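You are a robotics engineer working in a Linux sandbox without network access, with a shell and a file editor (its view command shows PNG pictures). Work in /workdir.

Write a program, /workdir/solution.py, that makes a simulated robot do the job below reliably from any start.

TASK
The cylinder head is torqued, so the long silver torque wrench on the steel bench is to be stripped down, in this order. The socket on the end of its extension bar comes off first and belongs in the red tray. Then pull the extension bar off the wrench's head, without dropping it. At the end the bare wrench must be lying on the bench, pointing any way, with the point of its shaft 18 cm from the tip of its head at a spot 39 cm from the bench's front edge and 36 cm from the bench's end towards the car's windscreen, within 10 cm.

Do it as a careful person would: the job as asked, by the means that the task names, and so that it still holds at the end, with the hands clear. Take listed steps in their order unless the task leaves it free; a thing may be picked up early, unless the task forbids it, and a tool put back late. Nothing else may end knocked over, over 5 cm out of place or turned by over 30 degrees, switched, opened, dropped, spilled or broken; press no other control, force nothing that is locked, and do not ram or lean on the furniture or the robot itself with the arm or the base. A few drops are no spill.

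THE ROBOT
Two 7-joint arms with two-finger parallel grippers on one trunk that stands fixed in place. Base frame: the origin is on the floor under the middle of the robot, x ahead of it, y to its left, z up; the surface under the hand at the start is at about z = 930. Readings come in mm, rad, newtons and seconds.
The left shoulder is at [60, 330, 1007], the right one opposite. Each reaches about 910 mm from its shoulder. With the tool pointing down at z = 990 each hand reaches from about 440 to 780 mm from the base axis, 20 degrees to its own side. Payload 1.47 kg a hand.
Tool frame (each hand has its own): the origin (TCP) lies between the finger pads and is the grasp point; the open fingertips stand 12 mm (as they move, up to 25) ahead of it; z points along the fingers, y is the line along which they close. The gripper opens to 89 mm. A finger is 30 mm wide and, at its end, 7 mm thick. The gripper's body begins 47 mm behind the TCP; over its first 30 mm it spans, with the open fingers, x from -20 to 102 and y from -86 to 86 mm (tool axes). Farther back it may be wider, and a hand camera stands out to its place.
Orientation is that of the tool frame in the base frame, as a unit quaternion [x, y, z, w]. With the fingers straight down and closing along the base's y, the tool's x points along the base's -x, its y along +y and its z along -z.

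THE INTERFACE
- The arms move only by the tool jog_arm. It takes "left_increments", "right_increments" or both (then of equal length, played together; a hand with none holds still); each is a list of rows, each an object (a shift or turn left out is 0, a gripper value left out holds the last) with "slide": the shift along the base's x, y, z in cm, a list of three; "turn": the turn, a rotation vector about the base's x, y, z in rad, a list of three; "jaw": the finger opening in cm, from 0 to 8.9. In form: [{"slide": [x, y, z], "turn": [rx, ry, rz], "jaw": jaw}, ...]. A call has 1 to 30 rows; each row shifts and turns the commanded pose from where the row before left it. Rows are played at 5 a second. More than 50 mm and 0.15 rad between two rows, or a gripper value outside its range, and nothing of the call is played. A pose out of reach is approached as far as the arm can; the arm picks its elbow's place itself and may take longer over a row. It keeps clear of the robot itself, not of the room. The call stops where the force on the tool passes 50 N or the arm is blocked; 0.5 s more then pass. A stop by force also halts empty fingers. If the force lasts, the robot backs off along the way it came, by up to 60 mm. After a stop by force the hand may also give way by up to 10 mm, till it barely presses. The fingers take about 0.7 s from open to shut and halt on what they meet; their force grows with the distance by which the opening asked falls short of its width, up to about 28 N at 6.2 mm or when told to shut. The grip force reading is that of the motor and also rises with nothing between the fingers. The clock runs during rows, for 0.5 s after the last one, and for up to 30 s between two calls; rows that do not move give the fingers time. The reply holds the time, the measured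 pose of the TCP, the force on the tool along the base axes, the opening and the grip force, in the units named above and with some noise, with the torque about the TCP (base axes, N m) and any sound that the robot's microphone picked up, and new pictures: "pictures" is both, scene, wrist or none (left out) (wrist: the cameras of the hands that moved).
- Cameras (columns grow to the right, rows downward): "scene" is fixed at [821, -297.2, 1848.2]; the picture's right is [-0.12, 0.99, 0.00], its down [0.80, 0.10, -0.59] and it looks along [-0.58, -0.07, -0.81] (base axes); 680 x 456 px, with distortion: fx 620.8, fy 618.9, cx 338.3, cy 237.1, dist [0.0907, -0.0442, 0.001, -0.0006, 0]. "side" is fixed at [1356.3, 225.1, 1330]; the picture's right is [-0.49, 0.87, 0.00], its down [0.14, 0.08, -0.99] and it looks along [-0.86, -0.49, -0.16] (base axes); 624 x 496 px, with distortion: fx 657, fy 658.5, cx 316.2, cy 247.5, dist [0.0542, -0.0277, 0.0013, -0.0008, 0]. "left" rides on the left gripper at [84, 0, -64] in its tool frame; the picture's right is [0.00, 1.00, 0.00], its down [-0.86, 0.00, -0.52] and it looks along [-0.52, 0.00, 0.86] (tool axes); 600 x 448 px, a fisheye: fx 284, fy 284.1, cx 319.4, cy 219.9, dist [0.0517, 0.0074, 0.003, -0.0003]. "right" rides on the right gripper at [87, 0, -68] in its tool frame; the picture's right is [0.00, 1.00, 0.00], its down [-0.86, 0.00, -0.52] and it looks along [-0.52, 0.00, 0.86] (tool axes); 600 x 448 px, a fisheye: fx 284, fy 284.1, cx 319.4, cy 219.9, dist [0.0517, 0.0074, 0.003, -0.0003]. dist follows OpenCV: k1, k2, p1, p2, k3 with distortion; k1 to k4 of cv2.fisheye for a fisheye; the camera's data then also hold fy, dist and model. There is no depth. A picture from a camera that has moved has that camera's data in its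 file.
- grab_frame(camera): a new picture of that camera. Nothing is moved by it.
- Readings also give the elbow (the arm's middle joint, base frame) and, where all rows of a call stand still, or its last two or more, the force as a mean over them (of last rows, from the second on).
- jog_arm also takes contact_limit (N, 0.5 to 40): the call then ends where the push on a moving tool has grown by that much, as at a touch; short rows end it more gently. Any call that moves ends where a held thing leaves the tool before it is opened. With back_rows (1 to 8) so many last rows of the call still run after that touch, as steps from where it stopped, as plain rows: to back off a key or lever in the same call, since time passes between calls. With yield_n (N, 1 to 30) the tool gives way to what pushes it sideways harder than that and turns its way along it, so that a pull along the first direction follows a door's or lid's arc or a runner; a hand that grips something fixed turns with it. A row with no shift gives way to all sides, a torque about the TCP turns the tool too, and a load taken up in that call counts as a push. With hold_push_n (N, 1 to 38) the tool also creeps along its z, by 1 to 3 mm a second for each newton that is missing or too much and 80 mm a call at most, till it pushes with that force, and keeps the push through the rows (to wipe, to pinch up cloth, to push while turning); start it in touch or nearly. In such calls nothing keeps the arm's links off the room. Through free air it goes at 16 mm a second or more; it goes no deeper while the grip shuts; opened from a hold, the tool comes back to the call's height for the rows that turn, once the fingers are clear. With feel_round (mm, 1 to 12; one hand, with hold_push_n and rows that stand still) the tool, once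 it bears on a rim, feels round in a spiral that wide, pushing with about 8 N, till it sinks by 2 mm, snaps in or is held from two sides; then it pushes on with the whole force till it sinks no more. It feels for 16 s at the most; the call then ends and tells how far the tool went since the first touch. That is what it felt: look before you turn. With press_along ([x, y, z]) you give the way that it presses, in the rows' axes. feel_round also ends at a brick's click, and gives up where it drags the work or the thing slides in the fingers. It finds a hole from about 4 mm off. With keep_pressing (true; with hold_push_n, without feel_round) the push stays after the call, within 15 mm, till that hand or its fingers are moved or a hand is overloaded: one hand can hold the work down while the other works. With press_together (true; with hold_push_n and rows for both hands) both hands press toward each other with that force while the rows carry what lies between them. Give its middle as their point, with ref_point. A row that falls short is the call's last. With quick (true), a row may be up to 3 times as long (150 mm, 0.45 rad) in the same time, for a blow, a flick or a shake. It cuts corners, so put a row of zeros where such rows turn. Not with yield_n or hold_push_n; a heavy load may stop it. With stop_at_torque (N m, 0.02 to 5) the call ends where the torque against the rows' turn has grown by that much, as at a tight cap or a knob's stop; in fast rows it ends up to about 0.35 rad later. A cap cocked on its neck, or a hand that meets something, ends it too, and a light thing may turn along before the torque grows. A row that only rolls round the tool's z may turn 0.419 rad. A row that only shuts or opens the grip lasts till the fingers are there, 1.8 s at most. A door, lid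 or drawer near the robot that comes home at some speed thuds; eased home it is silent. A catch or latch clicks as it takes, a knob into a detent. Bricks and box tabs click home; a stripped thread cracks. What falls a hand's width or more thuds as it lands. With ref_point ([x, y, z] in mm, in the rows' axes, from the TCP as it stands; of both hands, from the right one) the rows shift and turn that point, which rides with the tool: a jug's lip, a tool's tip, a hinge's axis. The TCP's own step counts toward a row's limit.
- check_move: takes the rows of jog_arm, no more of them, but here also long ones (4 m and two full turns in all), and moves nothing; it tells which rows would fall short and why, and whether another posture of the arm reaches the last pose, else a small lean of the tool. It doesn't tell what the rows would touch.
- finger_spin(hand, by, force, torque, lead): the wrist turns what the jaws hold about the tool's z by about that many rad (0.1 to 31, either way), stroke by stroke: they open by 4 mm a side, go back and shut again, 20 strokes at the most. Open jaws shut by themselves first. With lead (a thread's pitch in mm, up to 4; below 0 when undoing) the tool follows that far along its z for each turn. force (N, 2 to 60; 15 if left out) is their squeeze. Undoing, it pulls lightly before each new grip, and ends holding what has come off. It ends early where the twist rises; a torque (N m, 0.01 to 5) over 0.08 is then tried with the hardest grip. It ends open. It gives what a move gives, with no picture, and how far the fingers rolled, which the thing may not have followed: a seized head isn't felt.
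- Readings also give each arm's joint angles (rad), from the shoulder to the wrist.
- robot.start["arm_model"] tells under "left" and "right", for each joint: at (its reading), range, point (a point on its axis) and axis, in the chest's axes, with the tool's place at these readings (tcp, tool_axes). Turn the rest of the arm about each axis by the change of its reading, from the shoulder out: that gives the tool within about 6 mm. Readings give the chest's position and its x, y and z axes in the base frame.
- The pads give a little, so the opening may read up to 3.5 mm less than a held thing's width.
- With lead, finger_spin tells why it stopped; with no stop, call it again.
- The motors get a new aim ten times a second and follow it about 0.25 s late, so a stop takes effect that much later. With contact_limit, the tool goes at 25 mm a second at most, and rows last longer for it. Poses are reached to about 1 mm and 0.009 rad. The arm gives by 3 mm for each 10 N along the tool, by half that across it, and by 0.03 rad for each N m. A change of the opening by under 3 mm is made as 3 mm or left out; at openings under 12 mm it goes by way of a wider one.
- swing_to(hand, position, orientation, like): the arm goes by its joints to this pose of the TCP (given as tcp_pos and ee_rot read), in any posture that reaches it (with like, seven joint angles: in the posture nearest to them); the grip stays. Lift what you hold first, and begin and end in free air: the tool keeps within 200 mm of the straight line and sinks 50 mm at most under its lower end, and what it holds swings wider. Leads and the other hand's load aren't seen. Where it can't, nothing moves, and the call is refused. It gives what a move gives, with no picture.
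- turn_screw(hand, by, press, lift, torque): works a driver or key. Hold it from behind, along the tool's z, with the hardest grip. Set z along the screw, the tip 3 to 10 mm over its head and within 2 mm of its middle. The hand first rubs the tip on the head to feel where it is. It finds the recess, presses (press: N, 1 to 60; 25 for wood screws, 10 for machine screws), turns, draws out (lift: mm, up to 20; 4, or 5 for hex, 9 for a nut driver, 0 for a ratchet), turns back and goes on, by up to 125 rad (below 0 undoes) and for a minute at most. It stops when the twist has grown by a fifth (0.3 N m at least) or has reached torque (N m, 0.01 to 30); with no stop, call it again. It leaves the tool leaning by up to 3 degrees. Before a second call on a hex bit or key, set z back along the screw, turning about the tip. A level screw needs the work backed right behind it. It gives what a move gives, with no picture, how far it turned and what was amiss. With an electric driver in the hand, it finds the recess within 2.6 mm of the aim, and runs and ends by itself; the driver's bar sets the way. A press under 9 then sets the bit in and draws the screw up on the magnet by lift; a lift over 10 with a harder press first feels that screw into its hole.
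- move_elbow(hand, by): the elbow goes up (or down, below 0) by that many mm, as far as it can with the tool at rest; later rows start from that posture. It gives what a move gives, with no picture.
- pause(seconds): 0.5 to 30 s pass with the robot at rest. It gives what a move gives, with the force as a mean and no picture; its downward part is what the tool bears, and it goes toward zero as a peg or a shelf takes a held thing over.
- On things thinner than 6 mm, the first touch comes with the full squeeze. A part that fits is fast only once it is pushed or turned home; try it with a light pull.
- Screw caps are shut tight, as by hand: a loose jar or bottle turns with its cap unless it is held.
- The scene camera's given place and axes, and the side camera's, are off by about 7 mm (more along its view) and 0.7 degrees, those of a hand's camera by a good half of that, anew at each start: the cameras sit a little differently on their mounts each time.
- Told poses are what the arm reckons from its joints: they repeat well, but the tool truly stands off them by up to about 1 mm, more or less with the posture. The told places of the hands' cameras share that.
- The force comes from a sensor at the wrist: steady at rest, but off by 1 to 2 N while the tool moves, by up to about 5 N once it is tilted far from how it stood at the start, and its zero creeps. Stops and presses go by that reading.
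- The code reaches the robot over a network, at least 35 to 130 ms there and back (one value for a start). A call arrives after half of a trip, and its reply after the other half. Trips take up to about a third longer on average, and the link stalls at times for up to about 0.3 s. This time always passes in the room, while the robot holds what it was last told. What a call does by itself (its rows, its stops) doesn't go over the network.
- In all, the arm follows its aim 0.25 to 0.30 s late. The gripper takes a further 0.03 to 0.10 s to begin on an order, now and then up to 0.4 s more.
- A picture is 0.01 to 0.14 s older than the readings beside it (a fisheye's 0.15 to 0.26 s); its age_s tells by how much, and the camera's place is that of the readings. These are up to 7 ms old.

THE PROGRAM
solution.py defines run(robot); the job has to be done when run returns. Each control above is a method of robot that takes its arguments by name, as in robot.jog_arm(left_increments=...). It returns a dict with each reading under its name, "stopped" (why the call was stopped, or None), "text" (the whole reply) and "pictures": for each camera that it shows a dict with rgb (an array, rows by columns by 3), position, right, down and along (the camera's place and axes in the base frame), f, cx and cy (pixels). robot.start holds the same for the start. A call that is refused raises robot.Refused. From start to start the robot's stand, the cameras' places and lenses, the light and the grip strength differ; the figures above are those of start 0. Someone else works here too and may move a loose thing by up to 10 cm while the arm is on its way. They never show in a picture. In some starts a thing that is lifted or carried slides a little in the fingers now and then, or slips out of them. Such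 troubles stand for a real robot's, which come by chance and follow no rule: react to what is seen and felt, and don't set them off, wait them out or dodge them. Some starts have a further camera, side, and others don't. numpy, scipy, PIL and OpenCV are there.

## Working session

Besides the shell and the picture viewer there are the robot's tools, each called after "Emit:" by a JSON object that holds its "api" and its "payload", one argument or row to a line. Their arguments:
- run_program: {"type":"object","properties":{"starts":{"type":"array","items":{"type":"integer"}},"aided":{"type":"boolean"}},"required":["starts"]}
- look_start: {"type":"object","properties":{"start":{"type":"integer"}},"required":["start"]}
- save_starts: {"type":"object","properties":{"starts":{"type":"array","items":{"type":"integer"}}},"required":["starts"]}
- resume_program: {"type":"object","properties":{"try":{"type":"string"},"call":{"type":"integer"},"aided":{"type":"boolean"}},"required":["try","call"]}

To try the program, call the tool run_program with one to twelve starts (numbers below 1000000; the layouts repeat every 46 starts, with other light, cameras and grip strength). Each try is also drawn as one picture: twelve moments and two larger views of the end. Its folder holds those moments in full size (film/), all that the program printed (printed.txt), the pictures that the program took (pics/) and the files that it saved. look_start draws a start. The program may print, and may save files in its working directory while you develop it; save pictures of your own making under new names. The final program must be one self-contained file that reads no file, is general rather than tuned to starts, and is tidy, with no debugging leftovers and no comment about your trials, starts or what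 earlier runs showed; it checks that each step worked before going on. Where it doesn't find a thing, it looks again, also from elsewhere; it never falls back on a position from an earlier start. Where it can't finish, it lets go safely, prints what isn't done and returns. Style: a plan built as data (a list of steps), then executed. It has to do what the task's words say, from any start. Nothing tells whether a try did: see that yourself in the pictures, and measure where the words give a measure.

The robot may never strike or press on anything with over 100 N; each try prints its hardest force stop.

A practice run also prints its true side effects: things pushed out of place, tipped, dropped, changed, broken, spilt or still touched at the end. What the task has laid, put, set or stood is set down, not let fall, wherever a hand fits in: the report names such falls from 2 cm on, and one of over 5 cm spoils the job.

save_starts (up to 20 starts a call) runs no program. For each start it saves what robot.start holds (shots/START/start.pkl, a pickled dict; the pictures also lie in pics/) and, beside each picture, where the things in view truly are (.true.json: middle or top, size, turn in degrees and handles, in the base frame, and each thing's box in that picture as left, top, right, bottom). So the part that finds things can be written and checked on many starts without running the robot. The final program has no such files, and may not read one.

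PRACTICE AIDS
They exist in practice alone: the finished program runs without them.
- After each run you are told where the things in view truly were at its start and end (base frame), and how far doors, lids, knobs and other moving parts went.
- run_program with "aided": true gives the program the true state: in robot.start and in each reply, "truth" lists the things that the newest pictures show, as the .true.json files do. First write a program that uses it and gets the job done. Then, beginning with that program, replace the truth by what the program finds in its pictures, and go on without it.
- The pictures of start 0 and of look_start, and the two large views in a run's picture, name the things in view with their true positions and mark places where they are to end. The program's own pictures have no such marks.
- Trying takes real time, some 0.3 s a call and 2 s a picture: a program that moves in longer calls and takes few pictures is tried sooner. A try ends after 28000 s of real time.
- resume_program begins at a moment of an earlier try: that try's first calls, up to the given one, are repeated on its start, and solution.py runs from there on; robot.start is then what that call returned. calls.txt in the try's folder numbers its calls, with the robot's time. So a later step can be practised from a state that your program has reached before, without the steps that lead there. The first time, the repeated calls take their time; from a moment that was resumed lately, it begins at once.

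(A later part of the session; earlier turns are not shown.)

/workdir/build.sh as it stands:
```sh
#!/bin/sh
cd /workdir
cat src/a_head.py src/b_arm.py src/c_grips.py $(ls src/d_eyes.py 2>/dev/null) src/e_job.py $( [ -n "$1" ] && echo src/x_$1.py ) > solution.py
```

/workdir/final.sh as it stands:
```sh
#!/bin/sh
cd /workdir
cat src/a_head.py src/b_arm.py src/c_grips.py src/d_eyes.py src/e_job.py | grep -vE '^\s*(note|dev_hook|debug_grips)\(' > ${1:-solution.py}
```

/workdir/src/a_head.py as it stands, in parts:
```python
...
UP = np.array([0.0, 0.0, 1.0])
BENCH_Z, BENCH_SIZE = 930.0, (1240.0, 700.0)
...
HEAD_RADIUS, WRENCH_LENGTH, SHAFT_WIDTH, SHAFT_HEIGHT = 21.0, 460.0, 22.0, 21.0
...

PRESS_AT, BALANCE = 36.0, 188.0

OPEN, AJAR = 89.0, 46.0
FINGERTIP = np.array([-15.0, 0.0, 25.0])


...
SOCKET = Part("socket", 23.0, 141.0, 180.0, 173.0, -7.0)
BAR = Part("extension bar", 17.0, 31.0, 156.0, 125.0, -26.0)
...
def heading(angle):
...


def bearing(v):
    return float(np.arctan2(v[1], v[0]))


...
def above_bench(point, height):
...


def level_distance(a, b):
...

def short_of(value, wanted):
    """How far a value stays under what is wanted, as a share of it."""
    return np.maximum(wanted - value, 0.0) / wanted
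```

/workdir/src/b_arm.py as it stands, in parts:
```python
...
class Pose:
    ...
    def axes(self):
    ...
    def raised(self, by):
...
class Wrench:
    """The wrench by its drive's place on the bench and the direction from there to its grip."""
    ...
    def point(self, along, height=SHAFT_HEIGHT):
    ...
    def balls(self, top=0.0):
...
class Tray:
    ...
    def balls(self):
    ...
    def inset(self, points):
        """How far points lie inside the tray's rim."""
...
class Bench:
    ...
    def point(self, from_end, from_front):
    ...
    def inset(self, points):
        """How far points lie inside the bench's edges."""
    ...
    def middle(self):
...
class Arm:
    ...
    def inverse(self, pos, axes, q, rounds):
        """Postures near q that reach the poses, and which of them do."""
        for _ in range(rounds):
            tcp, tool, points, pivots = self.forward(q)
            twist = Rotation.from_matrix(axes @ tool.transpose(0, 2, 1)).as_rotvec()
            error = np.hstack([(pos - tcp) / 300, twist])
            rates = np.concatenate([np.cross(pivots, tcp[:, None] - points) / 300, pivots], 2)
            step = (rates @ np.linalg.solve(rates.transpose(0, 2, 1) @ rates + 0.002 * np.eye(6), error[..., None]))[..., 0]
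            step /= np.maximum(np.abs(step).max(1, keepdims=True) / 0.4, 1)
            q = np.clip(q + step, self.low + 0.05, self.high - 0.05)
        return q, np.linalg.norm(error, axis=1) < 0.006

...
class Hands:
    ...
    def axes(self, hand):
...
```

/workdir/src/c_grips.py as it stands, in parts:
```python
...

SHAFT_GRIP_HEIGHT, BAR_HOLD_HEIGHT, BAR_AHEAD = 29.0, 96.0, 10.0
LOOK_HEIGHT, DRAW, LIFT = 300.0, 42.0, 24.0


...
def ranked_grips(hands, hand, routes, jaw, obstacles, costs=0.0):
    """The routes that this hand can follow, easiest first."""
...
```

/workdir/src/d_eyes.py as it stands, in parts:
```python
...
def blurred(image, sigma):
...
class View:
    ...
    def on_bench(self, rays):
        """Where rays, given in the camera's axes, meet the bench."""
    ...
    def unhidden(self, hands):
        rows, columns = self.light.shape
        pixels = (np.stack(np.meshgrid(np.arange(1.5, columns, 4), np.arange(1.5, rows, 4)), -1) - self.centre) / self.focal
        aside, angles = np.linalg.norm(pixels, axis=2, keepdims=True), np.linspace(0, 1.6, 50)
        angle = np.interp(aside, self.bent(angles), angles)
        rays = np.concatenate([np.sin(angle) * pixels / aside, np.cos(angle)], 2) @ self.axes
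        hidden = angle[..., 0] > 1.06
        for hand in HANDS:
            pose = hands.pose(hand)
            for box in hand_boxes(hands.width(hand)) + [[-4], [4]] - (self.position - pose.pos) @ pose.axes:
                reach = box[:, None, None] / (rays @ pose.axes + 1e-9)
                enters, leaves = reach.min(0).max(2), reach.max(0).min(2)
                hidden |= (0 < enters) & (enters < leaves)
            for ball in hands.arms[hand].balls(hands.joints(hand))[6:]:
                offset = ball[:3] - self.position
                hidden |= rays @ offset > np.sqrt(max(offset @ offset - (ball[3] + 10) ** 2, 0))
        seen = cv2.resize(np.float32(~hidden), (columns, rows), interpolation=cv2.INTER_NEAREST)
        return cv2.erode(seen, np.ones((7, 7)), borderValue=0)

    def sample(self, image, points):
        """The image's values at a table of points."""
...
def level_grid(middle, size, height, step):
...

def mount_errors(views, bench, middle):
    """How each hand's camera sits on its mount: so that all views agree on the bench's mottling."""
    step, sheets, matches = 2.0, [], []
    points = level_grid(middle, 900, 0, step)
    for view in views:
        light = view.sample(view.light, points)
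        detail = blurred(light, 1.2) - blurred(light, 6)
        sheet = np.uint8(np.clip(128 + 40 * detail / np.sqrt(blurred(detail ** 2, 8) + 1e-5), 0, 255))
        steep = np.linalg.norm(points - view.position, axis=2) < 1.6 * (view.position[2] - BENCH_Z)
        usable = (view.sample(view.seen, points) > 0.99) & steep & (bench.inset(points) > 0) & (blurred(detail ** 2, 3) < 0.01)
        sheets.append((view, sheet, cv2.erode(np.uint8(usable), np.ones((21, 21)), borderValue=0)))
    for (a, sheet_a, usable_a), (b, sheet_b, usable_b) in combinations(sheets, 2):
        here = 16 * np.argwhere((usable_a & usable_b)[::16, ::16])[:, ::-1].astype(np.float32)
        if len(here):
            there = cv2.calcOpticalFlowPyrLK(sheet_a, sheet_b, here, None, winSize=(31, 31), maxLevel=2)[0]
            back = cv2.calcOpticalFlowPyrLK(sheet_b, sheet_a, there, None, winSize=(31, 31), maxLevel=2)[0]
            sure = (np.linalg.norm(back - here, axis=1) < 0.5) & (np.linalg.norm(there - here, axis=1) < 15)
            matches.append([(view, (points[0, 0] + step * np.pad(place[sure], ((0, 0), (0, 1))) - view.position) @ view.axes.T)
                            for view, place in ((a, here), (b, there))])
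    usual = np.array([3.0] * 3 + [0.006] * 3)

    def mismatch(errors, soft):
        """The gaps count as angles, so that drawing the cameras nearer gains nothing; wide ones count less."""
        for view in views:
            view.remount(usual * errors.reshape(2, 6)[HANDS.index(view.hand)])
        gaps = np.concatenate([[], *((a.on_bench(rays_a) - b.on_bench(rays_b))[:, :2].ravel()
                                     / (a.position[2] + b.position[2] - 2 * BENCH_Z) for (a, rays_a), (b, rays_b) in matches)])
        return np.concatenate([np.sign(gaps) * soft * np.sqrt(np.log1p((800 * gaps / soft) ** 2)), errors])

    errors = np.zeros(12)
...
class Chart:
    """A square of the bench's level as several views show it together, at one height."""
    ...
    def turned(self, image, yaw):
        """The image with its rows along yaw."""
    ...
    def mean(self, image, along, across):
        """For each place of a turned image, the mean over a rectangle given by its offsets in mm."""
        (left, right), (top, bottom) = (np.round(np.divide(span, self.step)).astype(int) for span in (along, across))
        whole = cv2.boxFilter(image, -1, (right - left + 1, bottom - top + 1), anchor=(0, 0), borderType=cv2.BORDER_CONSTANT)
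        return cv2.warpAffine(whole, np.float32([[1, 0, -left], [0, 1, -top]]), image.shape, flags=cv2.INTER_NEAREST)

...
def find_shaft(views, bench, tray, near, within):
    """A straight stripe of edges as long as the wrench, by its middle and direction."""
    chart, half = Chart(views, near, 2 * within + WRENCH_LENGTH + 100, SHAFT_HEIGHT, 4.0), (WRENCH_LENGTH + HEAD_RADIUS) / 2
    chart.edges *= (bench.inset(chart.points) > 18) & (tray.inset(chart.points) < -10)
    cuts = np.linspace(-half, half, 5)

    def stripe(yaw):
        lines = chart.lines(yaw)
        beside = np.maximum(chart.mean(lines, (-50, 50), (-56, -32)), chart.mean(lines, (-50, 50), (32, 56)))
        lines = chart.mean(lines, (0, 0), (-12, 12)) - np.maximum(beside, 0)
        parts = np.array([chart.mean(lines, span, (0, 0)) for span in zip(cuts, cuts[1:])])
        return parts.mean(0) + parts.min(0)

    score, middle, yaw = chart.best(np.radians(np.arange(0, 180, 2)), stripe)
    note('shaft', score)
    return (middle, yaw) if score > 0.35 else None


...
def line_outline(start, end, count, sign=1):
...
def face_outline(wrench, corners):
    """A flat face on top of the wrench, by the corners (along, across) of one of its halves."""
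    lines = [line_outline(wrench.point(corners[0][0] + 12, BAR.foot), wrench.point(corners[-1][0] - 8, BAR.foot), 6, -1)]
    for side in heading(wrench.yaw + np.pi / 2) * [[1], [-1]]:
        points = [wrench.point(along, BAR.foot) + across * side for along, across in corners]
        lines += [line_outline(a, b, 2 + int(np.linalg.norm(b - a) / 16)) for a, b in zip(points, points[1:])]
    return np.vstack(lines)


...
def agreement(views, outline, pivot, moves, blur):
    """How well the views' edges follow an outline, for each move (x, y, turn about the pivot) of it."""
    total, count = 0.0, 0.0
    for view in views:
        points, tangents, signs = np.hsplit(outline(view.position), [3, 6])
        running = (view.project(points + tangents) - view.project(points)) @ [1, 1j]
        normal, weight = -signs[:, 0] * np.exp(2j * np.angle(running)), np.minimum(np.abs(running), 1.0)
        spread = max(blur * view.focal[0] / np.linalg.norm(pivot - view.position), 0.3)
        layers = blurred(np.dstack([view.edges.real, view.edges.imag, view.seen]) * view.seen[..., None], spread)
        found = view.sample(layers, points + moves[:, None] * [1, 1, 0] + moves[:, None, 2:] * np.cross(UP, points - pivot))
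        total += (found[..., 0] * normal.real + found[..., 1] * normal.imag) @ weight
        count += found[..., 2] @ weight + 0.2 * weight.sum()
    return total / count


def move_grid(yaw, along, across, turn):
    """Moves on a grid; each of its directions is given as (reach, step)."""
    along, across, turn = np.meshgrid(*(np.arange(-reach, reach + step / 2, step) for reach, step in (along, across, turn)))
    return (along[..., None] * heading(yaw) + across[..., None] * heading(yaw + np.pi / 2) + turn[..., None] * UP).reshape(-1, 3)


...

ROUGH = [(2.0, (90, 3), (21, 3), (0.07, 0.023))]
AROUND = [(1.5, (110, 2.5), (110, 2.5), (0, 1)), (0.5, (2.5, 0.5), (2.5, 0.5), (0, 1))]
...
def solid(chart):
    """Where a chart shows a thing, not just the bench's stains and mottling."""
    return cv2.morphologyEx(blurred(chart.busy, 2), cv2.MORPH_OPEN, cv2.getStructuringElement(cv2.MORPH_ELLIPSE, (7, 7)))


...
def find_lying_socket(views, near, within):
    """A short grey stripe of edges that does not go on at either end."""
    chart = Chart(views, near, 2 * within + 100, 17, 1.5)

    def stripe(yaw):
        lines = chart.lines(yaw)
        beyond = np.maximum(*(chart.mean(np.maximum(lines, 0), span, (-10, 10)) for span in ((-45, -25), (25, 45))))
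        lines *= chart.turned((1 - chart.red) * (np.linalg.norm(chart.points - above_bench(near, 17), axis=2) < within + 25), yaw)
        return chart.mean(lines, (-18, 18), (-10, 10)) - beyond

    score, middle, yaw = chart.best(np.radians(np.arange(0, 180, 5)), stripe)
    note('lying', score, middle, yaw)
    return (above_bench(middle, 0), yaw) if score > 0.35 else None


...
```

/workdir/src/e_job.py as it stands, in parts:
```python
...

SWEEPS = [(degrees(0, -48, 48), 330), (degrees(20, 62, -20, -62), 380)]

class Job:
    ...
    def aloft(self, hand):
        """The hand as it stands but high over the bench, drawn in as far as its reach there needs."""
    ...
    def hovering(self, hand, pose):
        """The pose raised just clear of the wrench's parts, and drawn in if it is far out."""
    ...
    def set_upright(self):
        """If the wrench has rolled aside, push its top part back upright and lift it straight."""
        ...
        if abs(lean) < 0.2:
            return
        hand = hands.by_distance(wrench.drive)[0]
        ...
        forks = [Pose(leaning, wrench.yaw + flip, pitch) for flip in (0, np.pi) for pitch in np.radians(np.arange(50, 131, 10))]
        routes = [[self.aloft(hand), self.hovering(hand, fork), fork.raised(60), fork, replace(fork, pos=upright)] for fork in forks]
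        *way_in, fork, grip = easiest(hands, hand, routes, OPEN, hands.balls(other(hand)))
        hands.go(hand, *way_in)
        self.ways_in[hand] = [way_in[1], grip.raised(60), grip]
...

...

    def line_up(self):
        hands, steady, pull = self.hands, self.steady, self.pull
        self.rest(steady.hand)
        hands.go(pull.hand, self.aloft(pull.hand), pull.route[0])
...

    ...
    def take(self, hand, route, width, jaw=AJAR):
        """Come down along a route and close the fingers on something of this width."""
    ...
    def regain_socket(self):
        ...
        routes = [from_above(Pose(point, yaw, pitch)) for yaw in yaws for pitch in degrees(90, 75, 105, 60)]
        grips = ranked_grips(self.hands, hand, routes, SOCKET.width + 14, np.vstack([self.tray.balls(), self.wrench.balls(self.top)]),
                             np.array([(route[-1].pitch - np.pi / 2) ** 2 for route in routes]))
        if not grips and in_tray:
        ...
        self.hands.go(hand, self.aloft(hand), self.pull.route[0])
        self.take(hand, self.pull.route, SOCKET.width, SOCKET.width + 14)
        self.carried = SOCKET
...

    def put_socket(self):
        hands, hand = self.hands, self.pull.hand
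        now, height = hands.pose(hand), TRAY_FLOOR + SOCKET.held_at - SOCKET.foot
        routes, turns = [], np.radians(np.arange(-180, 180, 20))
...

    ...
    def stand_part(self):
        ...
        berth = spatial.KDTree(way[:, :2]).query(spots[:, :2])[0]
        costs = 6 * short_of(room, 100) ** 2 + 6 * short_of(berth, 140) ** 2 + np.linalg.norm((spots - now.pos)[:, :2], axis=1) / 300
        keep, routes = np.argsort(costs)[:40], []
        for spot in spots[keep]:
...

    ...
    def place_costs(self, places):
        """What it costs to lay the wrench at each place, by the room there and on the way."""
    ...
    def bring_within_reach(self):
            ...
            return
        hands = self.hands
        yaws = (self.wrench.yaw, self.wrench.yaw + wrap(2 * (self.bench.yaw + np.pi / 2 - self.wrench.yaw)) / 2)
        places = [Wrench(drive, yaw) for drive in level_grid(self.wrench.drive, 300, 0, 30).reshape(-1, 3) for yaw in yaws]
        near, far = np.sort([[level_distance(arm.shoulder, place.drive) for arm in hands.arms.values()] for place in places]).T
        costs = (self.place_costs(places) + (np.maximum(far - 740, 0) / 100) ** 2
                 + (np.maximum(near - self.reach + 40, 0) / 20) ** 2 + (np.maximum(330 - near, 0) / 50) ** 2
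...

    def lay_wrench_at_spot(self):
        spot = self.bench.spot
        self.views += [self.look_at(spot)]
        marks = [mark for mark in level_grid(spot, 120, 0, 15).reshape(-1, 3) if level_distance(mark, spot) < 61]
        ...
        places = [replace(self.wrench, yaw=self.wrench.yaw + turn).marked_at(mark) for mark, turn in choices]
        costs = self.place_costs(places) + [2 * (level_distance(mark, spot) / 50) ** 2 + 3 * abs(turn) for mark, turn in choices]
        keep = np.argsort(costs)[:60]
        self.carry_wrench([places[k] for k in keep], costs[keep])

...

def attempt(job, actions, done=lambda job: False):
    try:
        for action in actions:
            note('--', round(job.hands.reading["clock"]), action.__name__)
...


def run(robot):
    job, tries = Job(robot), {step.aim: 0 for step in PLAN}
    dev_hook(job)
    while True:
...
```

```bash
cd /workdir && python - <<'EOF'
import re
def sub(path, old, new):
    path='src/'+path; t=open(path).read(); assert t.count(old)==1,(path,old,t.count(old)); open(path,'w').write(t.replace(old,new))

sub('a_head.py','''def bearing(v):''','''def left_of(angle):
    return heading(angle + np.pi / 2)


def bearing(v):''')
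sub('a_head.py','''def short_of(''','''def degree_range(first, last, step):
    return np.radians(np.arange(first, last + step / 2, step))


def short_of(''')
sub('a_head.py','''
PRESS_AT, BALANCE = 36.0, 188.0

OPEN, AJAR = 89.0, 46.0
''','''
# Along the wrench: where the flat of its head is pressed down, and where it balances when bare.
PRESS_AT, BALANCE = 36.0, 188.0

# Finger openings, and the lower corner of the shut fingertips in the tool frame.
OPEN, AJAR = 89.0, 46.0
''')
for f in ('b_arm.py','c_grips.py','d_eyes.py','e_job.py'):
    t=open('src/'+f).read()
    t=re.sub(r'heading\(([\w.]+) \+ np\.pi / 2\)',r'left_of(\1)',t)
    def rng(m):
        a,b,s=map(int,m.group(1,2)+(m.group(4) or '1',)); vals=list(range(a,b,s)); return f'degree_range({vals[0]}, {vals[-1]}, {s})'
    t=re.sub(r'np\.radians\(np\.arange\((-?\d+), (-?\d+)(, (\d+))?\)\)',rng,t)
    open('src/'+f,'w').write(t)

sub('b_arm.py','''            step = (rates @ np.linalg.solve(rates.transpose(0, 2, 1) @ rates + 0.002 * np.eye(6), error[..., None]))[..., 0]
''','''            damped = rates.transpose(0, 2, 1) @ rates + 0.002 * np.eye(6)
            step = (rates @ np.linalg.solve(damped, error[..., None]))[..., 0]
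''')
sub('d_eyes.py','''        pixels = (np.stack(np.meshgrid(np.arange(1.5, columns, 4), np.arange(1.5, rows, 4)), -1) - self.centre) / self.focal
''','''        pixels = np.stack(np.meshgrid(np.arange(1.5, columns, 4), np.arange(1.5, rows, 4)), -1)
        pixels = (pixels - self.centre) / self.focal
''')
sub('d_eyes.py','''def mount_errors(views, bench, middle):
    """How each hand's camera sits on its mount: so that all views agree on the bench's mottling."""
    step, sheets, matches = 2.0, [], []
''','''def mottling_matches(views, bench, middle):
    """For each two views that overlap: their rays to the same specks of the bench's mottling."""
    step, sheets, matches = 2.0, [], []
''')
sub('d_eyes.py','''        usable = (view.sample(view.seen, points) > 0.99) & steep & (bench.inset(points) > 0) & (blurred(detail ** 2, 3) < 0.01)
''','''        bare = (bench.inset(points) > 0) & (blurred(detail ** 2, 3) < 0.01)
        usable = (view.sample(view.seen, points) > 0.99) & steep & bare
''')
sub('d_eyes.py','''            matches.append([(view, (points[0, 0] + step * np.pad(place[sure], ((0, 0), (0, 1))) - view.position) @ view.axes.T)
                            for view, place in ((a, here), (b, there))])
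    usual = np.array([3.0] * 3 + [0.006] * 3)
''','''            here, there = (points[0, 0] + step * np.pad(place[sure], ((0, 0), (0, 1))) for place in (here, there))
            matches.append((a, (here - a.position) @ a.axes.T, b, (there - b.position) @ b.axes.T))
    return matches


def mount_errors(views, bench, middle):
    """How each hand's camera sits on its mount: so that all views agree on the bench's mottling."""
    matches, usual = mottling_matches(views, bench, middle), np.array([3.0] * 3 + [0.006] * 3)
''')
sub('d_eyes.py','''        gaps = np.concatenate([[], *((a.on_bench(rays_a) - b.on_bench(rays_b))[:, :2].ravel()
                                     / (a.position[2] + b.position[2] - 2 * BENCH_Z) for (a, rays_a), (b, rays_b) in matches)])
''','''        gaps = np.concatenate([[], *((a.on_bench(rays_a) - b.on_bench(rays_b))[:, :2].ravel()
                                     / (a.position[2] + b.position[2] - 2 * BENCH_Z)
                                     for a, rays_a, b, rays_b in matches)])
''')
sub('d_eyes.py','''        whole = cv2.boxFilter(image, -1, (right - left + 1, bottom - top + 1), anchor=(0, 0), borderType=cv2.BORDER_CONSTANT)
''','''        size = (right - left + 1, bottom - top + 1)
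        whole = cv2.boxFilter(image, -1, size, anchor=(0, 0), borderType=cv2.BORDER_CONSTANT)
''')
sub('d_eyes.py','''    chart, half = Chart(views, near, 2 * within + WRENCH_LENGTH + 100, SHAFT_HEIGHT, 4.0), (WRENCH_LENGTH + HEAD_RADIUS) / 2
''','''    chart = Chart(views, near, 2 * within + WRENCH_LENGTH + 100, SHAFT_HEIGHT, 4.0)
''')
sub('d_eyes.py','cuts = np.linspace(-half, half, 5)','cuts = np.linspace(-0.5, 0.5, 5) * (WRENCH_LENGTH + HEAD_RADIUS)')
sub('d_eyes.py','''    lines = [line_outline(wrench.point(corners[0][0] + 12, BAR.foot), wrench.point(corners[-1][0] - 8, BAR.foot), 6, -1)]
''','''    middle = (wrench.point(along, BAR.foot) for along in (corners[0][0] + 12, corners[-1][0] - 8))
    lines = [line_outline(*middle, 6, -1)]
''')
sub('d_eyes.py','''        found = view.sample(layers, points + moves[:, None] * [1, 1, 0] + moves[:, None, 2:] * np.cross(UP, points - pivot))
''','''        shifts = moves[:, None] * [1, 1, 0] + moves[:, None, 2:] * np.cross(UP, points - pivot)
        found = view.sample(layers, points + shifts)
''')
sub('d_eyes.py','''    along, across, turn = np.meshgrid(*(np.arange(-reach, reach + step / 2, step) for reach, step in (along, across, turn)))
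    return (along[..., None] * heading(yaw) + across[..., None] * left_of(yaw) + turn[..., None] * UP).reshape(-1, 3)
''','''    runs = (np.arange(-reach, reach + step / 2, step) for reach, step in (along, across, turn))
    return np.stack(np.meshgrid(*runs), -1).reshape(-1, 3) @ [heading(yaw), left_of(yaw), UP]
''')
sub('d_eyes.py','''    return cv2.morphologyEx(blurred(chart.busy, 2), cv2.MORPH_OPEN, cv2.getStructuringElement(cv2.MORPH_ELLIPSE, (7, 7)))
''','''    disc = cv2.getStructuringElement(cv2.MORPH_ELLIPSE, (7, 7))
    return cv2.morphologyEx(blurred(chart.busy, 2), cv2.MORPH_OPEN, disc)
''')
sub('d_eyes.py','''        lines *= chart.turned((1 - chart.red) * (np.linalg.norm(chart.points - above_bench(near, 17), axis=2) < within + 25), yaw)
        return chart.mean(lines, (-18, 18), (-10, 10)) - beyond
''','''        return chart.mean(lines * chart.turned(grey, yaw), (-18, 18), (-10, 10)) - beyond
''')
sub('d_eyes.py','''    chart = Chart(views, near, 2 * within + 100, 17, 1.5)
''','''    chart = Chart(views, near, 2 * within + 100, 17, 1.5)
    grey = (1 - chart.red) * (np.linalg.norm(chart.points - above_bench(near, 17), axis=2) < within + 25)
''')
sub('d_eyes.py','''ROUGH = [''','''# Search grids for fit_wrench: the blur, then (reach, step) along, across and in turn.
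ROUGH = [''')
sub('e_job.py','''        routes = [[self.aloft(hand), self.hovering(hand, fork), fork.raised(60), fork, replace(fork, pos=upright)] for fork in forks]
''','''        routes = [[self.aloft(hand), self.hovering(hand, fork), fork.raised(60), fork, replace(fork, pos=upright)]
                  for fork in forks]
''')
sub('e_job.py','''        grips = ranked_grips(self.hands, hand, routes, SOCKET.width + 14, np.vstack([self.tray.balls(), self.wrench.balls(self.top)]),
''','''        jaw, around = SOCKET.width + 14, np.vstack([self.tray.balls(), self.wrench.balls(self.top)])
        grips = ranked_grips(self.hands, hand, routes, jaw, around,
''')
sub('e_job.py','self.take(hand, self.pull.route, SOCKET.width, SOCKET.width + 14)','self.take(hand, self.pull.route, SOCKET.width, jaw)')
sub('e_job.py','''        costs = 6 * short_of(room, 100) ** 2 + 6 * short_of(berth, 140) ** 2 + np.linalg.norm((spots - now.pos)[:, :2], axis=1) / 300
''','''        travel = np.linalg.norm((spots - now.pos)[:, :2], axis=1)
        costs = 6 * short_of(room, 100) ** 2 + 6 * short_of(berth, 140) ** 2 + travel / 300
''')
sub('e_job.py','''        hands = self.hands
        yaws = (self.wrench.yaw,''','''        yaws = (self.wrench.yaw,''')
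sub('e_job.py','''        places = [Wrench(drive, yaw) for drive in level_grid(self.wrench.drive, 300, 0, 30).reshape(-1, 3) for yaw in yaws]
        near, far = np.sort([[level_distance(arm.shoulder, place.drive) for arm in hands.arms.values()] for place in places]).T
''','''        drives, arms = level_grid(self.wrench.drive, 300, 0, 30).reshape(-1, 3), self.hands.arms.values()
        places = [Wrench(drive, yaw) for drive in drives for yaw in yaws]
        near, far = np.sort([[level_distance(arm.shoulder, place.drive) for arm in arms] for place in places]).T
''')
sub('e_job.py','''        costs = self.place_costs(places) + [2 * (level_distance(mark, spot) / 50) ** 2 + 3 * abs(turn) for mark, turn in choices]
''','''        costs = self.place_costs(places)
        costs += [2 * (level_distance(mark, spot) / 50) ** 2 + 3 * abs(turn) for mark, turn in choices]
''')
sub('e_job.py','''SWEEPS = [''','''# Looks all round: the hands' bearings from their shoulders, and how far out they are.
SWEEPS = [''')
sub('e_job.py','''    def line_up(self):
''','''    def line_up(self):
        """Bring both hands to just short of their grips, and look once more."""
''')
sub('e_job.py','''    def put_socket(self):
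''','''    def put_socket(self):
        """Carry the socket to where the camera shows the tray, and stand it in the tray's middle."""
''')
sub('e_job.py','''    def lay_wrench_at_spot(self):
''','''    def lay_wrench_at_spot(self):
        """Lay the wrench as near to its spot as the things that lie there allow."""
''')
sub('e_job.py','''def attempt(job, actions, done=lambda job: False):
''','''def attempt(job, actions, done=lambda job: False):
    """Run actions until they are through, the check holds or one of them fails."""
''')
sub('e_job.py','''def run(robot):
''','''def run(robot):
    """Keep taking the plan's first step that is not done, so a step that comes undone is taken again."""
''')
sub('c_grips.py','''SHAFT_GRIP_HEIGHT, BAR_HOLD_HEIGHT, BAR_AHEAD = 29.0, 96.0, 10.0
LOOK_HEIGHT, DRAW, LIFT = 300.0, 42.0, 24.0
''','''# The TCP's heights on the shaft, on the bar and for a look; how far the bar stands ahead of it.
SHAFT_GRIP_HEIGHT, BAR_HOLD_HEIGHT, LOOK_HEIGHT, BAR_AHEAD = 29.0, 96.0, 300.0, 10.0

# How far a part is drawn off, and how far the wrench is lifted to be carried.
DRAW, LIFT = 42.0, 24.0
''')
EOF
awk 'length>120 && $0 !~ /^ *note\(/ {print FILENAME":"FNR": "$0}' src/[a-e]_*.py; grep -n "degree_range\|np.radians" src/[a-e]_*.py | cut -c1-170; ./final.sh; sed -n '/the job$/,$p' solution.py
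```

```text
src/a_head.py:82:    return np.radians(values)
src/a_head.py:85:def degree_range(first, last, step):
src/a_head.py:86:    return np.radians(np.arange(first, last + step / 2, step))
src/c_grips.py:66:             for skew in degree_range(-135, 135, 15) for pitch in degrees(50, 58, 66, 78, 90, 102, 114)]
src/c_grips.py:75:             for skew in degree_range(-60, 60, 10) for pitch in degrees(26, 31, 37, 44, 52)]
src/d_eyes.py:174:    score, corner, yaw = chart.best(degree_range(-90, 89, 1), outline)
src/d_eyes.py:188:    score, middle, yaw = chart.best(degree_range(0, 176, 4), rectangle)
src/d_eyes.py:206:    score, middle, yaw = chart.best(degree_range(0, 178, 2), stripe)
src/d_eyes.py:229:    top, all_round = foot + (part.top - part.foot) * UP, degree_range(0, 340, 20)
src/d_eyes.py:248:    return np.vstack([ring_outline(wrench.point(0, BAR.foot), 19, wrench.yaw + degree_range(90, 270, 15)),
src/d_eyes.py:328:    note('leans', np.round([fit(lean) for lean in degree_range(-36, 36, 3)], 2))
src/d_eyes.py:329:    return max(degree_range(-36, 36, 3), key=fit)
src/d_eyes.py:373:    score, middle, yaw = chart.best(degree_range(0, 175, 5), stripe)
src/e_job.py:37:        return Pose(arm.around(azimuth, radius, 380), azimuth, np.radians(57))
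src/e_job.py:171:        forks = [Pose(leaning, wrench.yaw + flip, pitch) for flip in (0, np.pi) for pitch in degree_range(50, 130, 10)]
src/e_job.py:291:        yaws = degree_range(0, 345, 15) if lying is None else (lying, lying + np.pi)
src/e_job.py:313:        routes, turns = [], degree_range(-180, 160, 20)
# ---------------------------------------------------------------- the job

# Looks all round: the hands' bearings from their shoulders, and how far out they are.
SWEEPS = [(degrees(0, -48, 48), 330), (degrees(20, 62, -20, -62), 380)]


class Job:
    """What is known of the bench and the parts, and the actions that the plan is made of."""

    def __init__(self, robot):
        self.hands = Hands(robot)
        self.mounts = {hand: np.zeros(6) for hand in HANDS}
        self.overview, self.views = [], []
        self.bench = self.tray = self.wrench = None
        self.located = self.in_doubt = self.socket_in_tray = self.wrench_at_spot = self.finished = False
        self.mounted, self.carried, self.fallen, self.standing = [BAR, SOCKET], None, [], np.empty((0, 4))
        self.reach, self.steady, self.pull, self.tried = 670.0, None, None, []
        self.ways_in = {}

    @property
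    def top(self):
        return self.mounted[-1].top if self.mounted else 0.0

    def obstacles(self, hand):
        return np.vstack([self.hands.balls(other(hand)), self.wrench.balls(self.top), self.standing])

    def lost(self, name):
        self.located = False
        return Trouble(f"the {name} was not found")

    # ---- getting out of the way

    def rest_pose(self, hand, azimuth=None, radius=330):
        arm = self.hands.arms[hand]
        azimuth = 0.25 * arm.outward if azimuth is None else azimuth
        return Pose(arm.around(azimuth, radius, 380), azimuth, np.radians(57))

    def aloft(self, hand):
        """The hand as it stands but high over the bench, drawn in as far as its reach there needs."""
        arm, here = self.hands.arms[hand], self.hands.pose(hand)
        azimuth = arm.azimuth(here.pos)
        radius = min(level_distance(here.pos, arm.shoulder), 480 + 290 * here.axes[:, 2] @ heading(azimuth))
        return replace(here, pos=arm.around(azimuth, radius, max(LOOK_HEIGHT, here.pos[2] - BENCH_Z)))

    def hovering(self, hand, pose):
        """The pose raised just clear of the wrench's parts, and drawn in if it is far out."""
        arm = self.hands.arms[hand]
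        radius = min(level_distance(pose.pos, arm.shoulder), 600)
        return replace(pose, pos=arm.around(arm.azimuth(pose.pos), radius, max(200, self.top + 55)))

    def rest(self, *which):
        for hand in which or HANDS:
            if np.linalg.norm(self.hands.pose(hand).pos - self.rest_pose(hand).pos) > 10:
                self.hands.go(hand, self.aloft(hand))
                self.hands.swing(hand, self.rest_pose(hand))

    def leave(self, hand):
        """Let go, unless a part is being carried, and go back the way the hand came in."""
        hands, route = self.hands, self.ways_in[hand]
        keep = self.carried is not None and hand == self.pull.hand
        if not keep and 5 < hands.width(hand) < AJAR - 12:
            hands.set_jaw(hand, AJAR - 8)
        here = hands.pose(hand)
        nearest = np.argmin([np.linalg.norm(pose.pos - here.pos) for pose in route])
        first, *further = route[:max(nearest, 1)][::-1]
        hands.go(hand, here.raised(6), first, stride=20.0)
        hands.go(hand, *further or [first], jaw=None if keep else OPEN)
        del self.ways_in[hand]

    def back_off(self):
        if self.carried and not self.hands.holds(self.pull.hand, self.carried.width):
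            print(f"The {self.carried.name} has slipped out of the fingers.")
            self.fallen.append(self.carried)
            self.carried = None
        for hand in reversed(list(self.ways_in)):
            self.leave(hand)

    # ---- looking

    def view(self, hand):
        view = View(self.hands.picture(hand), hand, self.hands)
        view.remount(self.mounts[hand])
        return view

    def look_at(self, target, skew=0.0, hand=None):
        """A view of the target from above, with the hand turned by about skew from facing it."""
        hand = hand or self.hands.by_distance(target)[0]
        self.rest(other(hand))
        facing, up = self.hands.arms[hand].azimuth(target), self.aloft(hand)
        choices = [(share, pitch) for share in (1.0, 0.6, 0.2) for pitch in degrees(45, 55, 65, 75, 85)]
        routes = [[up, Pose(target, facing + share * skew, pitch).viewing(LOOK_HEIGHT)] for share, pitch in choices]
        costs = [1 - share + 2 * (pitch - 1.25) ** 2 for share, pitch in choices]
        self.hands.go(hand, *easiest(self.hands, hand, routes, OPEN, self.obstacles(hand), costs))
        return self.view(hand)

    def sweep(self, azimuths, radius):
        views = []
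        if self.overview:
            self.rest()
        for azimuth in azimuths:
            self.hands.go_together({hand: [self.rest_pose(hand, azimuth, radius)] for hand in HANDS})
            views += [self.view(hand) for hand in HANDS]
        self.hands.go_together({hand: [self.rest_pose(hand)] for hand in HANDS})
        return views

    def survey(self):
        """Look all round with both hands; where that does not show everything, once more from elsewhere."""
        for sweep in SWEEPS:
            views = self.sweep(*sweep)
            bench = find_bench(views)
            if bench is None:
                continue
            self.mounts = mount_errors(views, bench, bench.spot)
            tray = find_tray(views, bench, bench.middle, BENCH_SIZE[0] / 2)
            wrench = tray and find_wrench(views, bench, tray, self.mounted, bench.middle, BENCH_SIZE[0] / 2 - 150,
                                          self.wrench and self.wrench.yaw)
            if wrench:
                self.bench, self.tray, self.wrench, self.located = bench, tray, wrench, True
                self.overview, self.views = self.overview or views, views
                return
        raise Trouble("the bench, the tray and the wrench were not all found")

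    def study_wrench(self):
        """Look closely from three sides. After a slip, also see whether the top part came off."""
        hand, last = self.hands.by_distance(self.wrench.drive)[0], self.wrench
        self.views = [self.look_at(last.point(MARK), 0.0, hand)]
        self.views += [self.look_at(last.point(0, self.top), skew, hand) for skew in degrees(-70, 70)]
        self.mounts = mount_errors(self.overview + self.views, self.bench, last.point(MARK))
        sure = self.mounted[:-1] if self.in_doubt else self.mounted
        wrench = find_wrench(self.views, self.bench, self.tray, sure, last.point(WRENCH_LENGTH / 2), 150, last.yaw)
        if wrench is None:
            raise self.lost("wrench")
        if self.in_doubt and not still_mounted(self.views, wrench, self.mounted[-1]):
            self.mounted = sure
        self.wrench, self.in_doubt = wrench, False

    def check_wrench_unmoved(self, *which):
        now = fit_wrench([self.view(hand) for hand in which], self.wrench, self.mounted, AROUND)[1]
        if level_distance(now.drive, self.wrench.drive) > 7:
            raise Trouble("the wrench is not where it was")

    def see_tray(self, view):
        tray = find_tray([view], self.bench, self.tray.middle, 150)
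        if tray is None:
            raise self.lost("tray")
        self.tray = tray

    def free_room(self):
        """Tells for points of the bench how far the nearest thing other than the wrench is, or an edge."""
        taken = find_clutter(self.views, self.wrench.point(MARK), 1000)
        taken = taken[spatial.KDTree(self.wrench.balls()[:, :2]).query(taken[:, :2])[0] > 35]
        tree = spatial.KDTree(np.vstack([taken, self.tray.rim(), self.standing[:, :3]])[:, :2])
        return lambda points: np.where(self.tray.inset(points) < 0, tree.query(points[..., :2])[0], 0)

    # ---- pulling the top part off

    def grips_for(self, wrench, part, spare=0.0):
        return plan_pull(self.hands, wrench, self.tray, part, self.reach - spare, self.tried)

    def set_upright(self):
        """If the wrench has rolled aside, push its top part back upright and lift it straight."""
        hands, part, wrench, lean = self.hands, self.mounted[-1], self.wrench, bar_lean(self.views, self.wrench)
        if abs(lean) < 0.2:
            return
        hand = hands.by_distance(wrench.drive)[0]
        self.rest(other(hand))
        leaning, upright = wrench.on_bar(part.held_at, lean), wrench.on_bar(part.held_at, -0.15 * lean)
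        forks = [Pose(leaning, wrench.yaw + flip, pitch) for flip in (0, np.pi) for pitch in degree_range(50, 130, 10)]
        routes = [[self.aloft(hand), self.hovering(hand, fork), fork.raised(60), fork, replace(fork, pos=upright)]
                  for fork in forks]
        *way_in, fork, grip = easiest(hands, hand, routes, OPEN, hands.balls(other(hand)))
        hands.go(hand, *way_in)
        self.ways_in[hand] = [way_in[1], grip.raised(60), grip]
        hands.creep(hand, fork)
        hands.go(hand, grip, jaw=part.width + 20, stride=4.0)
        hands.set_jaw(hand, 0)
        for lift in (10, -10):
            hands.nudge({hand: lift * UP}, 4)
        self.leave(hand)
        self.study_wrench()
        if abs(bar_lean(self.views, self.wrench)) > 0.2:
            raise Trouble("the bar still leans")

    def choose_grips(self):
        pair = self.grips_for(self.wrench, self.mounted[-1])
        if pair is None:
            raise Trouble("the two hands cannot both get at the wrench")
        self.steady, self.pull = pair
        self.tried += [self.steady.pose, self.pull.pose]

    def line_up(self):
        """Bring both hands to just short of their grips, and look once more."""
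        hands, steady, pull = self.hands, self.steady, self.pull
        self.rest(steady.hand)
        hands.go(pull.hand, self.aloft(pull.hand), pull.route[0])
        hands.swing(steady.hand, steady.route[0], steady.postures[0])
        self.ways_in[steady.hand] = steady.route
        hands.go(steady.hand, *steady.route[1:3])
        self.check_wrench_unmoved(*HANDS)

    def hold_bar(self):
        hands, hand, grip = self.hands, self.steady.hand, self.steady.pose
        hands.go(hand, grip.backed(45), jaw=AJAR)
        hands.creep(hand, grip)
        hands.set_jaw(hand, 0)
        if not hands.holds(hand, BAR.width):
            raise Trouble("the bar is not in the fingers")

    def press_head(self):
        hands, hand, press = self.hands, self.steady.hand, self.steady.pose
        hands.set_jaw(hand, 0)
        hands.go(hand, press.raised(14), stride=10.0, contact_limit=8)
        if not hands.lower(hand, 24, 3):
            raise Trouble("the fingertips did not meet the wrench's head")

    def take(self, hand, route, width, jaw=AJAR):
        """Come down along a route and close the fingers on something of this width."""
        self.ways_in[hand] = route
        self.hands.go(hand, route[-2], jaw=jaw)
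        self.hands.creep(hand, route[-1])
        self.hands.set_jaw(hand, 0)
        if not self.hands.holds(hand, width):
            raise Trouble("the fingers did not close on it")

    def grip_top_part(self):
        self.take(self.pull.hand, self.pull.route, self.mounted[-1].width)

    def pull_apart(self):
        """One hand pulls up while the other bears down, so that the wrench stays on the bench."""
        hands, puller, holder, part = self.hands, self.pull.hand, self.steady.hand, self.mounted[-1]
        free, floor = {hand: hands.force(hand)[2] for hand in HANDS}, hands.pose(puller).pos[2]
        raised = pressed = pull = push = 0.0
        off, self.in_doubt = False, True
        while not off and pull < 44 and raised < 60:
            press = float(np.clip(0.7 * (min(pull + 4, 40) - push), 0, 6))
            rise = 2.0 if push > min(pull, 38) - 4 or pressed > 50 else 0.0
            hands.nudge({puller: rise * UP, holder: -press * UP})
            raised, pressed = raised + rise, pressed + press
            pull, push = free[puller] - hands.force(puller)[2], hands.force(holder)[2] - free[holder]
            off = hands.pose(puller).pos[2] - floor > 10 and pull < 5
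        hands.nudge({puller: (max(DRAW - raised, 0) if off else -raised) * UP, holder: pressed * UP}, 3)
        if not off:
            self.reach = level_distance(hands.arms[puller].shoulder, self.wrench.drive) - 50
            raise Trouble(f"the {part.name} did not come off")
        if not hands.holds(puller, part.width):
            raise Trouble(f"the fingers slipped off the {part.name}")
        self.carried, self.in_doubt, self.tried = self.mounted.pop(), False, []
        del self.ways_in[puller]
        self.leave(holder)

    # ---- setting parts down

    def set_down(self, over, down):
        """Lower the carried part by touch, for it may have slid in the fingers, and let go."""
        hands, hand = self.hands, self.pull.hand
        self.ways_in[hand] = [down.raised(120), down.raised(50), down]
        hands.go(hand, over, down.raised(30), stride=20.0)
        touched = hands.lower(hand, 42, 3)
        if not touched or not hands.holds(hand, self.carried.width):
            raise Trouble(f"the {self.carried.name} did not come to rest")
        self.carried = None
        self.leave(hand)

    def search_for_socket(self):
        """Look closely wherever the bench has changed since the start."""
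        for sweep in SWEEPS:
            for place in find_changes(self.overview, self.sweep(*sweep), self.bench):
                found = find_socket([self.look_at(place, skew) for skew in degrees(0, -70, 70)], place, 30)
                if found and min(level_distance(found[0], ball) for ball in self.wrench.balls()) > 20:
                    return found
        raise Trouble("the socket was not found on the bench")

    def regain_socket(self):
        """A socket that got out of the fingers is picked up again, to be set down properly."""
        if self.carried:
            return
        place, lying = self.search_for_socket()
        self.see_tray(self.look_at(self.tray.middle))
        hand, in_tray = self.hands.by_distance((place + self.tray.middle) / 2)[0], self.tray.inset(place) > 0
        yaws = degree_range(0, 345, 15) if lying is None else (lying, lying + np.pi)
        point = above_bench(place, in_tray * TRAY_FLOOR + SOCKET.held_at - SOCKET.foot - 2)
        routes = [from_above(Pose(point, yaw, pitch)) for yaw in yaws for pitch in degrees(90, 75, 105, 60)]
        jaw, around = SOCKET.width + 14, np.vstack([self.tray.balls(), self.wrench.balls(self.top)])
        grips = ranked_grips(self.hands, hand, routes, jaw, around,
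                             np.array([(route[-1].pitch - np.pi / 2) ** 2 for route in routes]))
        if not grips and in_tray:
            self.socket_in_tray = True
            return
        if not grips:
            raise Trouble("the fingers cannot get at the socket")
        self.pull = grips[0]
        self.rest(other(hand))
        self.hands.go(hand, self.aloft(hand), self.pull.route[0])
        self.take(hand, self.pull.route, SOCKET.width, jaw)
        self.carried = SOCKET
        self.leave(hand)

    def put_socket(self):
        """Carry the socket to where the camera shows the tray, and stand it in the tray's middle."""
        hands, hand = self.hands, self.pull.hand
        now, height = hands.pose(hand), TRAY_FLOOR + SOCKET.held_at - SOCKET.foot
        routes, turns = [], degree_range(-180, 160, 20)
        for turn in turns:
            down = Pose(above_bench(self.tray.middle, height), now.yaw + turn, self.pull.pose.pitch)
            look = down.viewing(160)
            routes.append([now.moved(0.4 * (look.pos - now.pos) * [1, 1, 0]), look, down.raised(50), down])
        aside, look, _, down = easiest(hands, hand, routes, AJAR, self.obstacles(hand), 0.1 * np.abs(turns))
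        hands.go(hand, aside, look, stride=25.0)
        self.see_tray(self.view(hand))
        if level_distance(self.tray.middle, down.pos) > 15:
            raise Trouble("the tray is not where it was")
        self.set_down(down.raised(50), down)

    def look_in_tray(self):
        view = self.look_at(self.tray.middle)
        self.see_tray(view)
        found = find_socket([view], self.tray.middle, TRAY_SIZE[0] / 2)
        self.socket_in_tray = found is not None and self.tray.inset(found[0]) > 0

    def stand_part(self):
        """Stand the carried part on a free patch of the bench, out of the wrench's way."""
        hands, hand, part = self.hands, self.pull.hand, self.carried
        now, height = hands.pose(hand), part.held_at - part.foot
        way = np.vstack([wrench.balls() for wrench in self.wrench.steps_to(self.wrench.marked_at(self.bench.spot), 8)])
        spots = level_grid(self.wrench.drive, 600, 0, 30).reshape(-1, 3)
        room = np.minimum(self.free_room()(spots), self.bench.inset(spots))
        berth = spatial.KDTree(way[:, :2]).query(spots[:, :2])[0]
        travel = np.linalg.norm((spots - now.pos)[:, :2], axis=1)
        costs = 6 * short_of(room, 100) ** 2 + 6 * short_of(berth, 140) ** 2 + travel / 300
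        keep, routes = np.argsort(costs)[:40], []
        for spot in spots[keep]:
            turn = hands.arms[hand].azimuth(spot) - hands.arms[hand].azimuth(now.pos)
            down = Pose(above_bench(spot, height), now.yaw + turn, self.pull.pose.pitch)
            routes.append([down.raised(70), down])
        over, down = easiest(hands, hand, routes, AJAR, hands.balls(other(hand)), costs[keep])
        self.standing = Wrench(down.pos, 0.0).bar_balls(part.top - part.foot)
        self.set_down(over, down)

    # ---- moving the wrench

    def place_costs(self, places):
        """What it costs to lay the wrench at each place, by the room there and on the way."""
        room, costs = self.free_room(), []
        for place in places:
            way = np.array([wrench.balls()[:, :3] for wrench in self.wrench.steps_to(place, 8)])
            costs.append(8 * short_of(room(way[-1]).min(), 50) ** 2 + 3 * short_of(room(way).min(), 25) ** 2
                         + 8 * short_of(self.bench.inset(way[-1]).min(), 30) ** 2)
        return np.array(costs)

    def carry_wrench(self, places, costs):
        """Take the wrench where it balances and carry it, just clear of the bench, to the easiest of the places."""
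        hands, balance = self.hands, BALANCE + sum(part.shifts_balance for part in self.mounted)
        start = self.wrench.point(balance, SHAFT_GRIP_HEIGHT)
        hand = hands.by_distance((start + places[0].point(balance)) / 2)[0]
        self.rest(other(hand))
        around = np.vstack([hands.balls(other(hand)), self.standing, self.tray.balls()])
        routes, prices = [], []
        for flip, pitch in product((0, np.pi), degrees(75, 90, 105)):
            grip = Pose(start, self.wrench.yaw + flip, pitch)
            gap = hand_gap(grip, AJAR, np.vstack([around, self.wrench.bar_balls(self.top)]))
            for place, cost in zip(places, costs):
                goal = Pose(place.point(balance, SHAFT_GRIP_HEIGHT), place.yaw + flip, pitch)
                routes.append([self.aloft(hand), self.hovering(hand, grip), grip.raised(40), grip, goal.raised(40)])
                prices.append(cost + 4 * (pitch - np.pi / 2) ** 2 + crowding(gap, 25))
        up, above, _, grip, over = easiest(hands, hand, routes, AJAR, around, prices)
        hands.go(hand, up, above)
        self.check_wrench_unmoved(hand)
        self.take(hand, [above, grip.raised(40), grip], SHAFT_WIDTH)
        try:
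            hands.go(hand, grip.raised(LIFT), stride=6.0)
            hands.go(hand, over.at_height(hands.pose(hand).pos[2] - BENCH_Z), stride=15.0)
        finally:
            if hands.holds(hand, SHAFT_WIDTH):
                hands.lower(hand, LIFT + 8, 17)
            here = hands.pose(hand)
            yaw = self.wrench.yaw + wrap(here.yaw - grip.yaw)
            self.wrench = Wrench(above_bench(here.pos - balance * heading(yaw), 0), yaw)
            inward = -60 * heading(hands.arms[hand].azimuth(here.pos))
            self.ways_in[hand] = [here.moved(inward + 110 * UP), here.raised(30), here]
        self.leave(hand)

    def bring_within_reach(self):
        """If the hands cannot both get at the wrench, move it to where they can."""
        if self.grips_for(self.wrench, self.mounted[-1]):
            return
        yaws = (self.wrench.yaw, self.wrench.yaw + wrap(2 * (self.bench.yaw + np.pi / 2 - self.wrench.yaw)) / 2)
        drives, arms = level_grid(self.wrench.drive, 300, 0, 30).reshape(-1, 3), self.hands.arms.values()
        places = [Wrench(drive, yaw) for drive in drives for yaw in yaws]
        near, far = np.sort([[level_distance(arm.shoulder, place.drive) for arm in arms] for place in places]).T
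        costs = (self.place_costs(places) + (np.maximum(far - 740, 0) / 100) ** 2
                 + (np.maximum(near - self.reach + 40, 0) / 20) ** 2 + (np.maximum(330 - near, 0) / 50) ** 2
                 + [level_distance(place.drive, self.wrench.drive) / 300 for place in places])
        fit = {}
        for k in np.argsort(costs)[:40:2]:
            pairs = [self.grips_for(places[k], part, 10) for part in self.mounted]
            if all(pairs):
                fit[k] = costs[k] + sum(grip.cost for pair in pairs for grip in pair)
            if len(fit) == 6:
                break
        if not fit:
            raise Trouble("there is no place where both hands can get at the wrench")
        self.carry_wrench([places[k] for k in fit], list(fit.values()))
        self.study_wrench()

    def lay_wrench_at_spot(self):
        """Lay the wrench as near to its spot as the things that lie there allow."""
        spot = self.bench.spot
        self.views += [self.look_at(spot)]
        marks = [mark for mark in level_grid(spot, 120, 0, 15).reshape(-1, 3) if level_distance(mark, spot) < 61]
        choices = [(mark, turn) for mark in marks for turn in degrees(0, -12, 12, -25, 25)]
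        places = [replace(self.wrench, yaw=self.wrench.yaw + turn).marked_at(mark) for mark, turn in choices]
        costs = self.place_costs(places)
        costs += [2 * (level_distance(mark, spot) / 50) ** 2 + 3 * abs(turn) for mark, turn in choices]
        keep = np.argsort(costs)[:60]
        self.carry_wrench([places[k] for k in keep], costs[keep])

    def check_spot(self):
        off = level_distance(self.wrench.point(MARK), self.bench.spot)
        self.wrench_at_spot = off < 70

    def finish(self):
        self.rest()
        self.finished = True


# ---------------------------------------------------------------- the plan

@dataclass(frozen=True)
class Step:
    """Actions that are run in their order, again if need be, until the step's check holds."""
    aim: str
    actions: list
    done: Callable


PLAN = [
    Step("find the bench, the tray and the wrench",
         [Job.survey],
         lambda job: job.located),
    Step("pull the socket off the extension bar",
         [Job.study_wrench, Job.bring_within_reach, Job.set_upright, Job.choose_grips, Job.line_up,
          Job.hold_bar, Job.grip_top_part, Job.pull_apart],
         lambda job: SOCKET not in job.mounted),
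    Step("put the socket in the red tray",
         [Job.regain_socket, Job.put_socket, Job.look_in_tray],
         lambda job: job.socket_in_tray),
    Step("pull the extension bar off the wrench",
         [Job.study_wrench, Job.bring_within_reach, Job.set_upright, Job.choose_grips, Job.line_up,
          Job.press_head, Job.grip_top_part, Job.pull_apart],
         lambda job: BAR not in job.mounted),
    Step("set the extension bar down",
         [Job.stand_part],
         lambda job: job.carried is None),
    Step("lay the wrench at its spot",
         [Job.study_wrench, Job.check_spot, Job.lay_wrench_at_spot, Job.study_wrench, Job.check_spot],
         lambda job: job.wrench_at_spot),
    Step("look the work over and take the hands clear",
         [Job.look_in_tray, Job.finish],
         lambda job: job.finished),
]
TRIES = 5


def attempt(job, actions, done=lambda job: False):
    """Run actions until they are through, the check holds or one of them fails."""
    try:
        for action in actions:
            action(job)
            if done(job):
                return
    except (Trouble, job.hands.robot.Refused) as trouble:
        print(f"{action.__name__}: {trouble}")


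def run(robot):
    """Keep taking the plan's first step that is not done, so a step that comes undone is taken again."""
    job, tries = Job(robot), {step.aim: 0 for step in PLAN}
    while True:
        open_steps = [step for step in PLAN if not step.done(job)]
        if not open_steps or tries[open_steps[0].aim] == TRIES:
            break
        step = open_steps[0]
        tries[step.aim] += 1
        attempt(job, step.actions, step.done)
        attempt(job, [Job.back_off])
    if open_steps:
        attempt(job, [Job.stand_part] if job.carried else [])
        attempt(job, [Job.back_off, Job.rest])
    missed = [step.aim for step in open_steps]
    if BAR in job.fallen:
        missed.append("keep the extension bar from falling")
    print("Not done: " + "; ".join(missed) if missed else "Done.")
```

```bash
cd /workdir && python - <<'EOF'
def sub(path, old, new):
    path='src/'+path; t=open(path).read(); assert t.count(old)==1,(path,old,t.count(old)); open(path,'w').write(t.replace(old,new))
sub('e_job.py','''            self.mounted = sure
''','''            self.fallen.append(self.mounted.pop())
''')
sub('e_job.py','''        """Tells for points of the bench how far the nearest thing other than the wrench is, or an edge."""''','''        """A function that tells, for points of the bench, how far the nearest thing other than the wrench is."""''')
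sub('e_job.py','''        self.located = self.in_doubt = self.socket_in_tray = self.wrench_at_spot = self.finished = False
        self.mounted, self.carried, self.fallen, self.standing = [BAR, SOCKET], None, [], np.empty((0, 4))
        self.reach, self.steady, self.pull, self.tried = 670.0, None, None, []
        self.ways_in = {}
''','''        self.located = self.socket_in_tray = self.wrench_at_spot = self.finished = False
        self.mounted, self.carried, self.fallen = [BAR, SOCKET], None, []
        self.in_doubt = False               # whether the top part is still on, after a pull that went wrong
        self.standing = np.empty((0, 4))    # the part that was stood on the bench, as balls
        self.reach = 670.0                  # how far from its shoulder a hand may pull
        self.steady = self.pull = None      # the two hands' grips
        self.tried = []                     # the poses of the grips tried on the top part
        self.ways_in = {}                   # for each hand that is down at the work, how it came in
''')
EOF
cat > faults.txt <<'EOF'
{0:("socket slip",0.4),1:("socket slip",0.5),2:("tip wrench",3,"study_wrench",0.3),5:("tip wrench",3,"study_wrench",-0.3),
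 3:("pull slip",1),4:("pull slip",2),6:("bar slip",0.4),7:("wrench slip",0.5),8:("wrench slip",0.3),
 9:("fake tray",2,"put_socket",60,-30),11:("move wrench",3,"line_up",90,-30,0),10:("move wrench",3,"line_up",60,70,10)}
EOF
./build.sh fault
```

```text
(no output)
```

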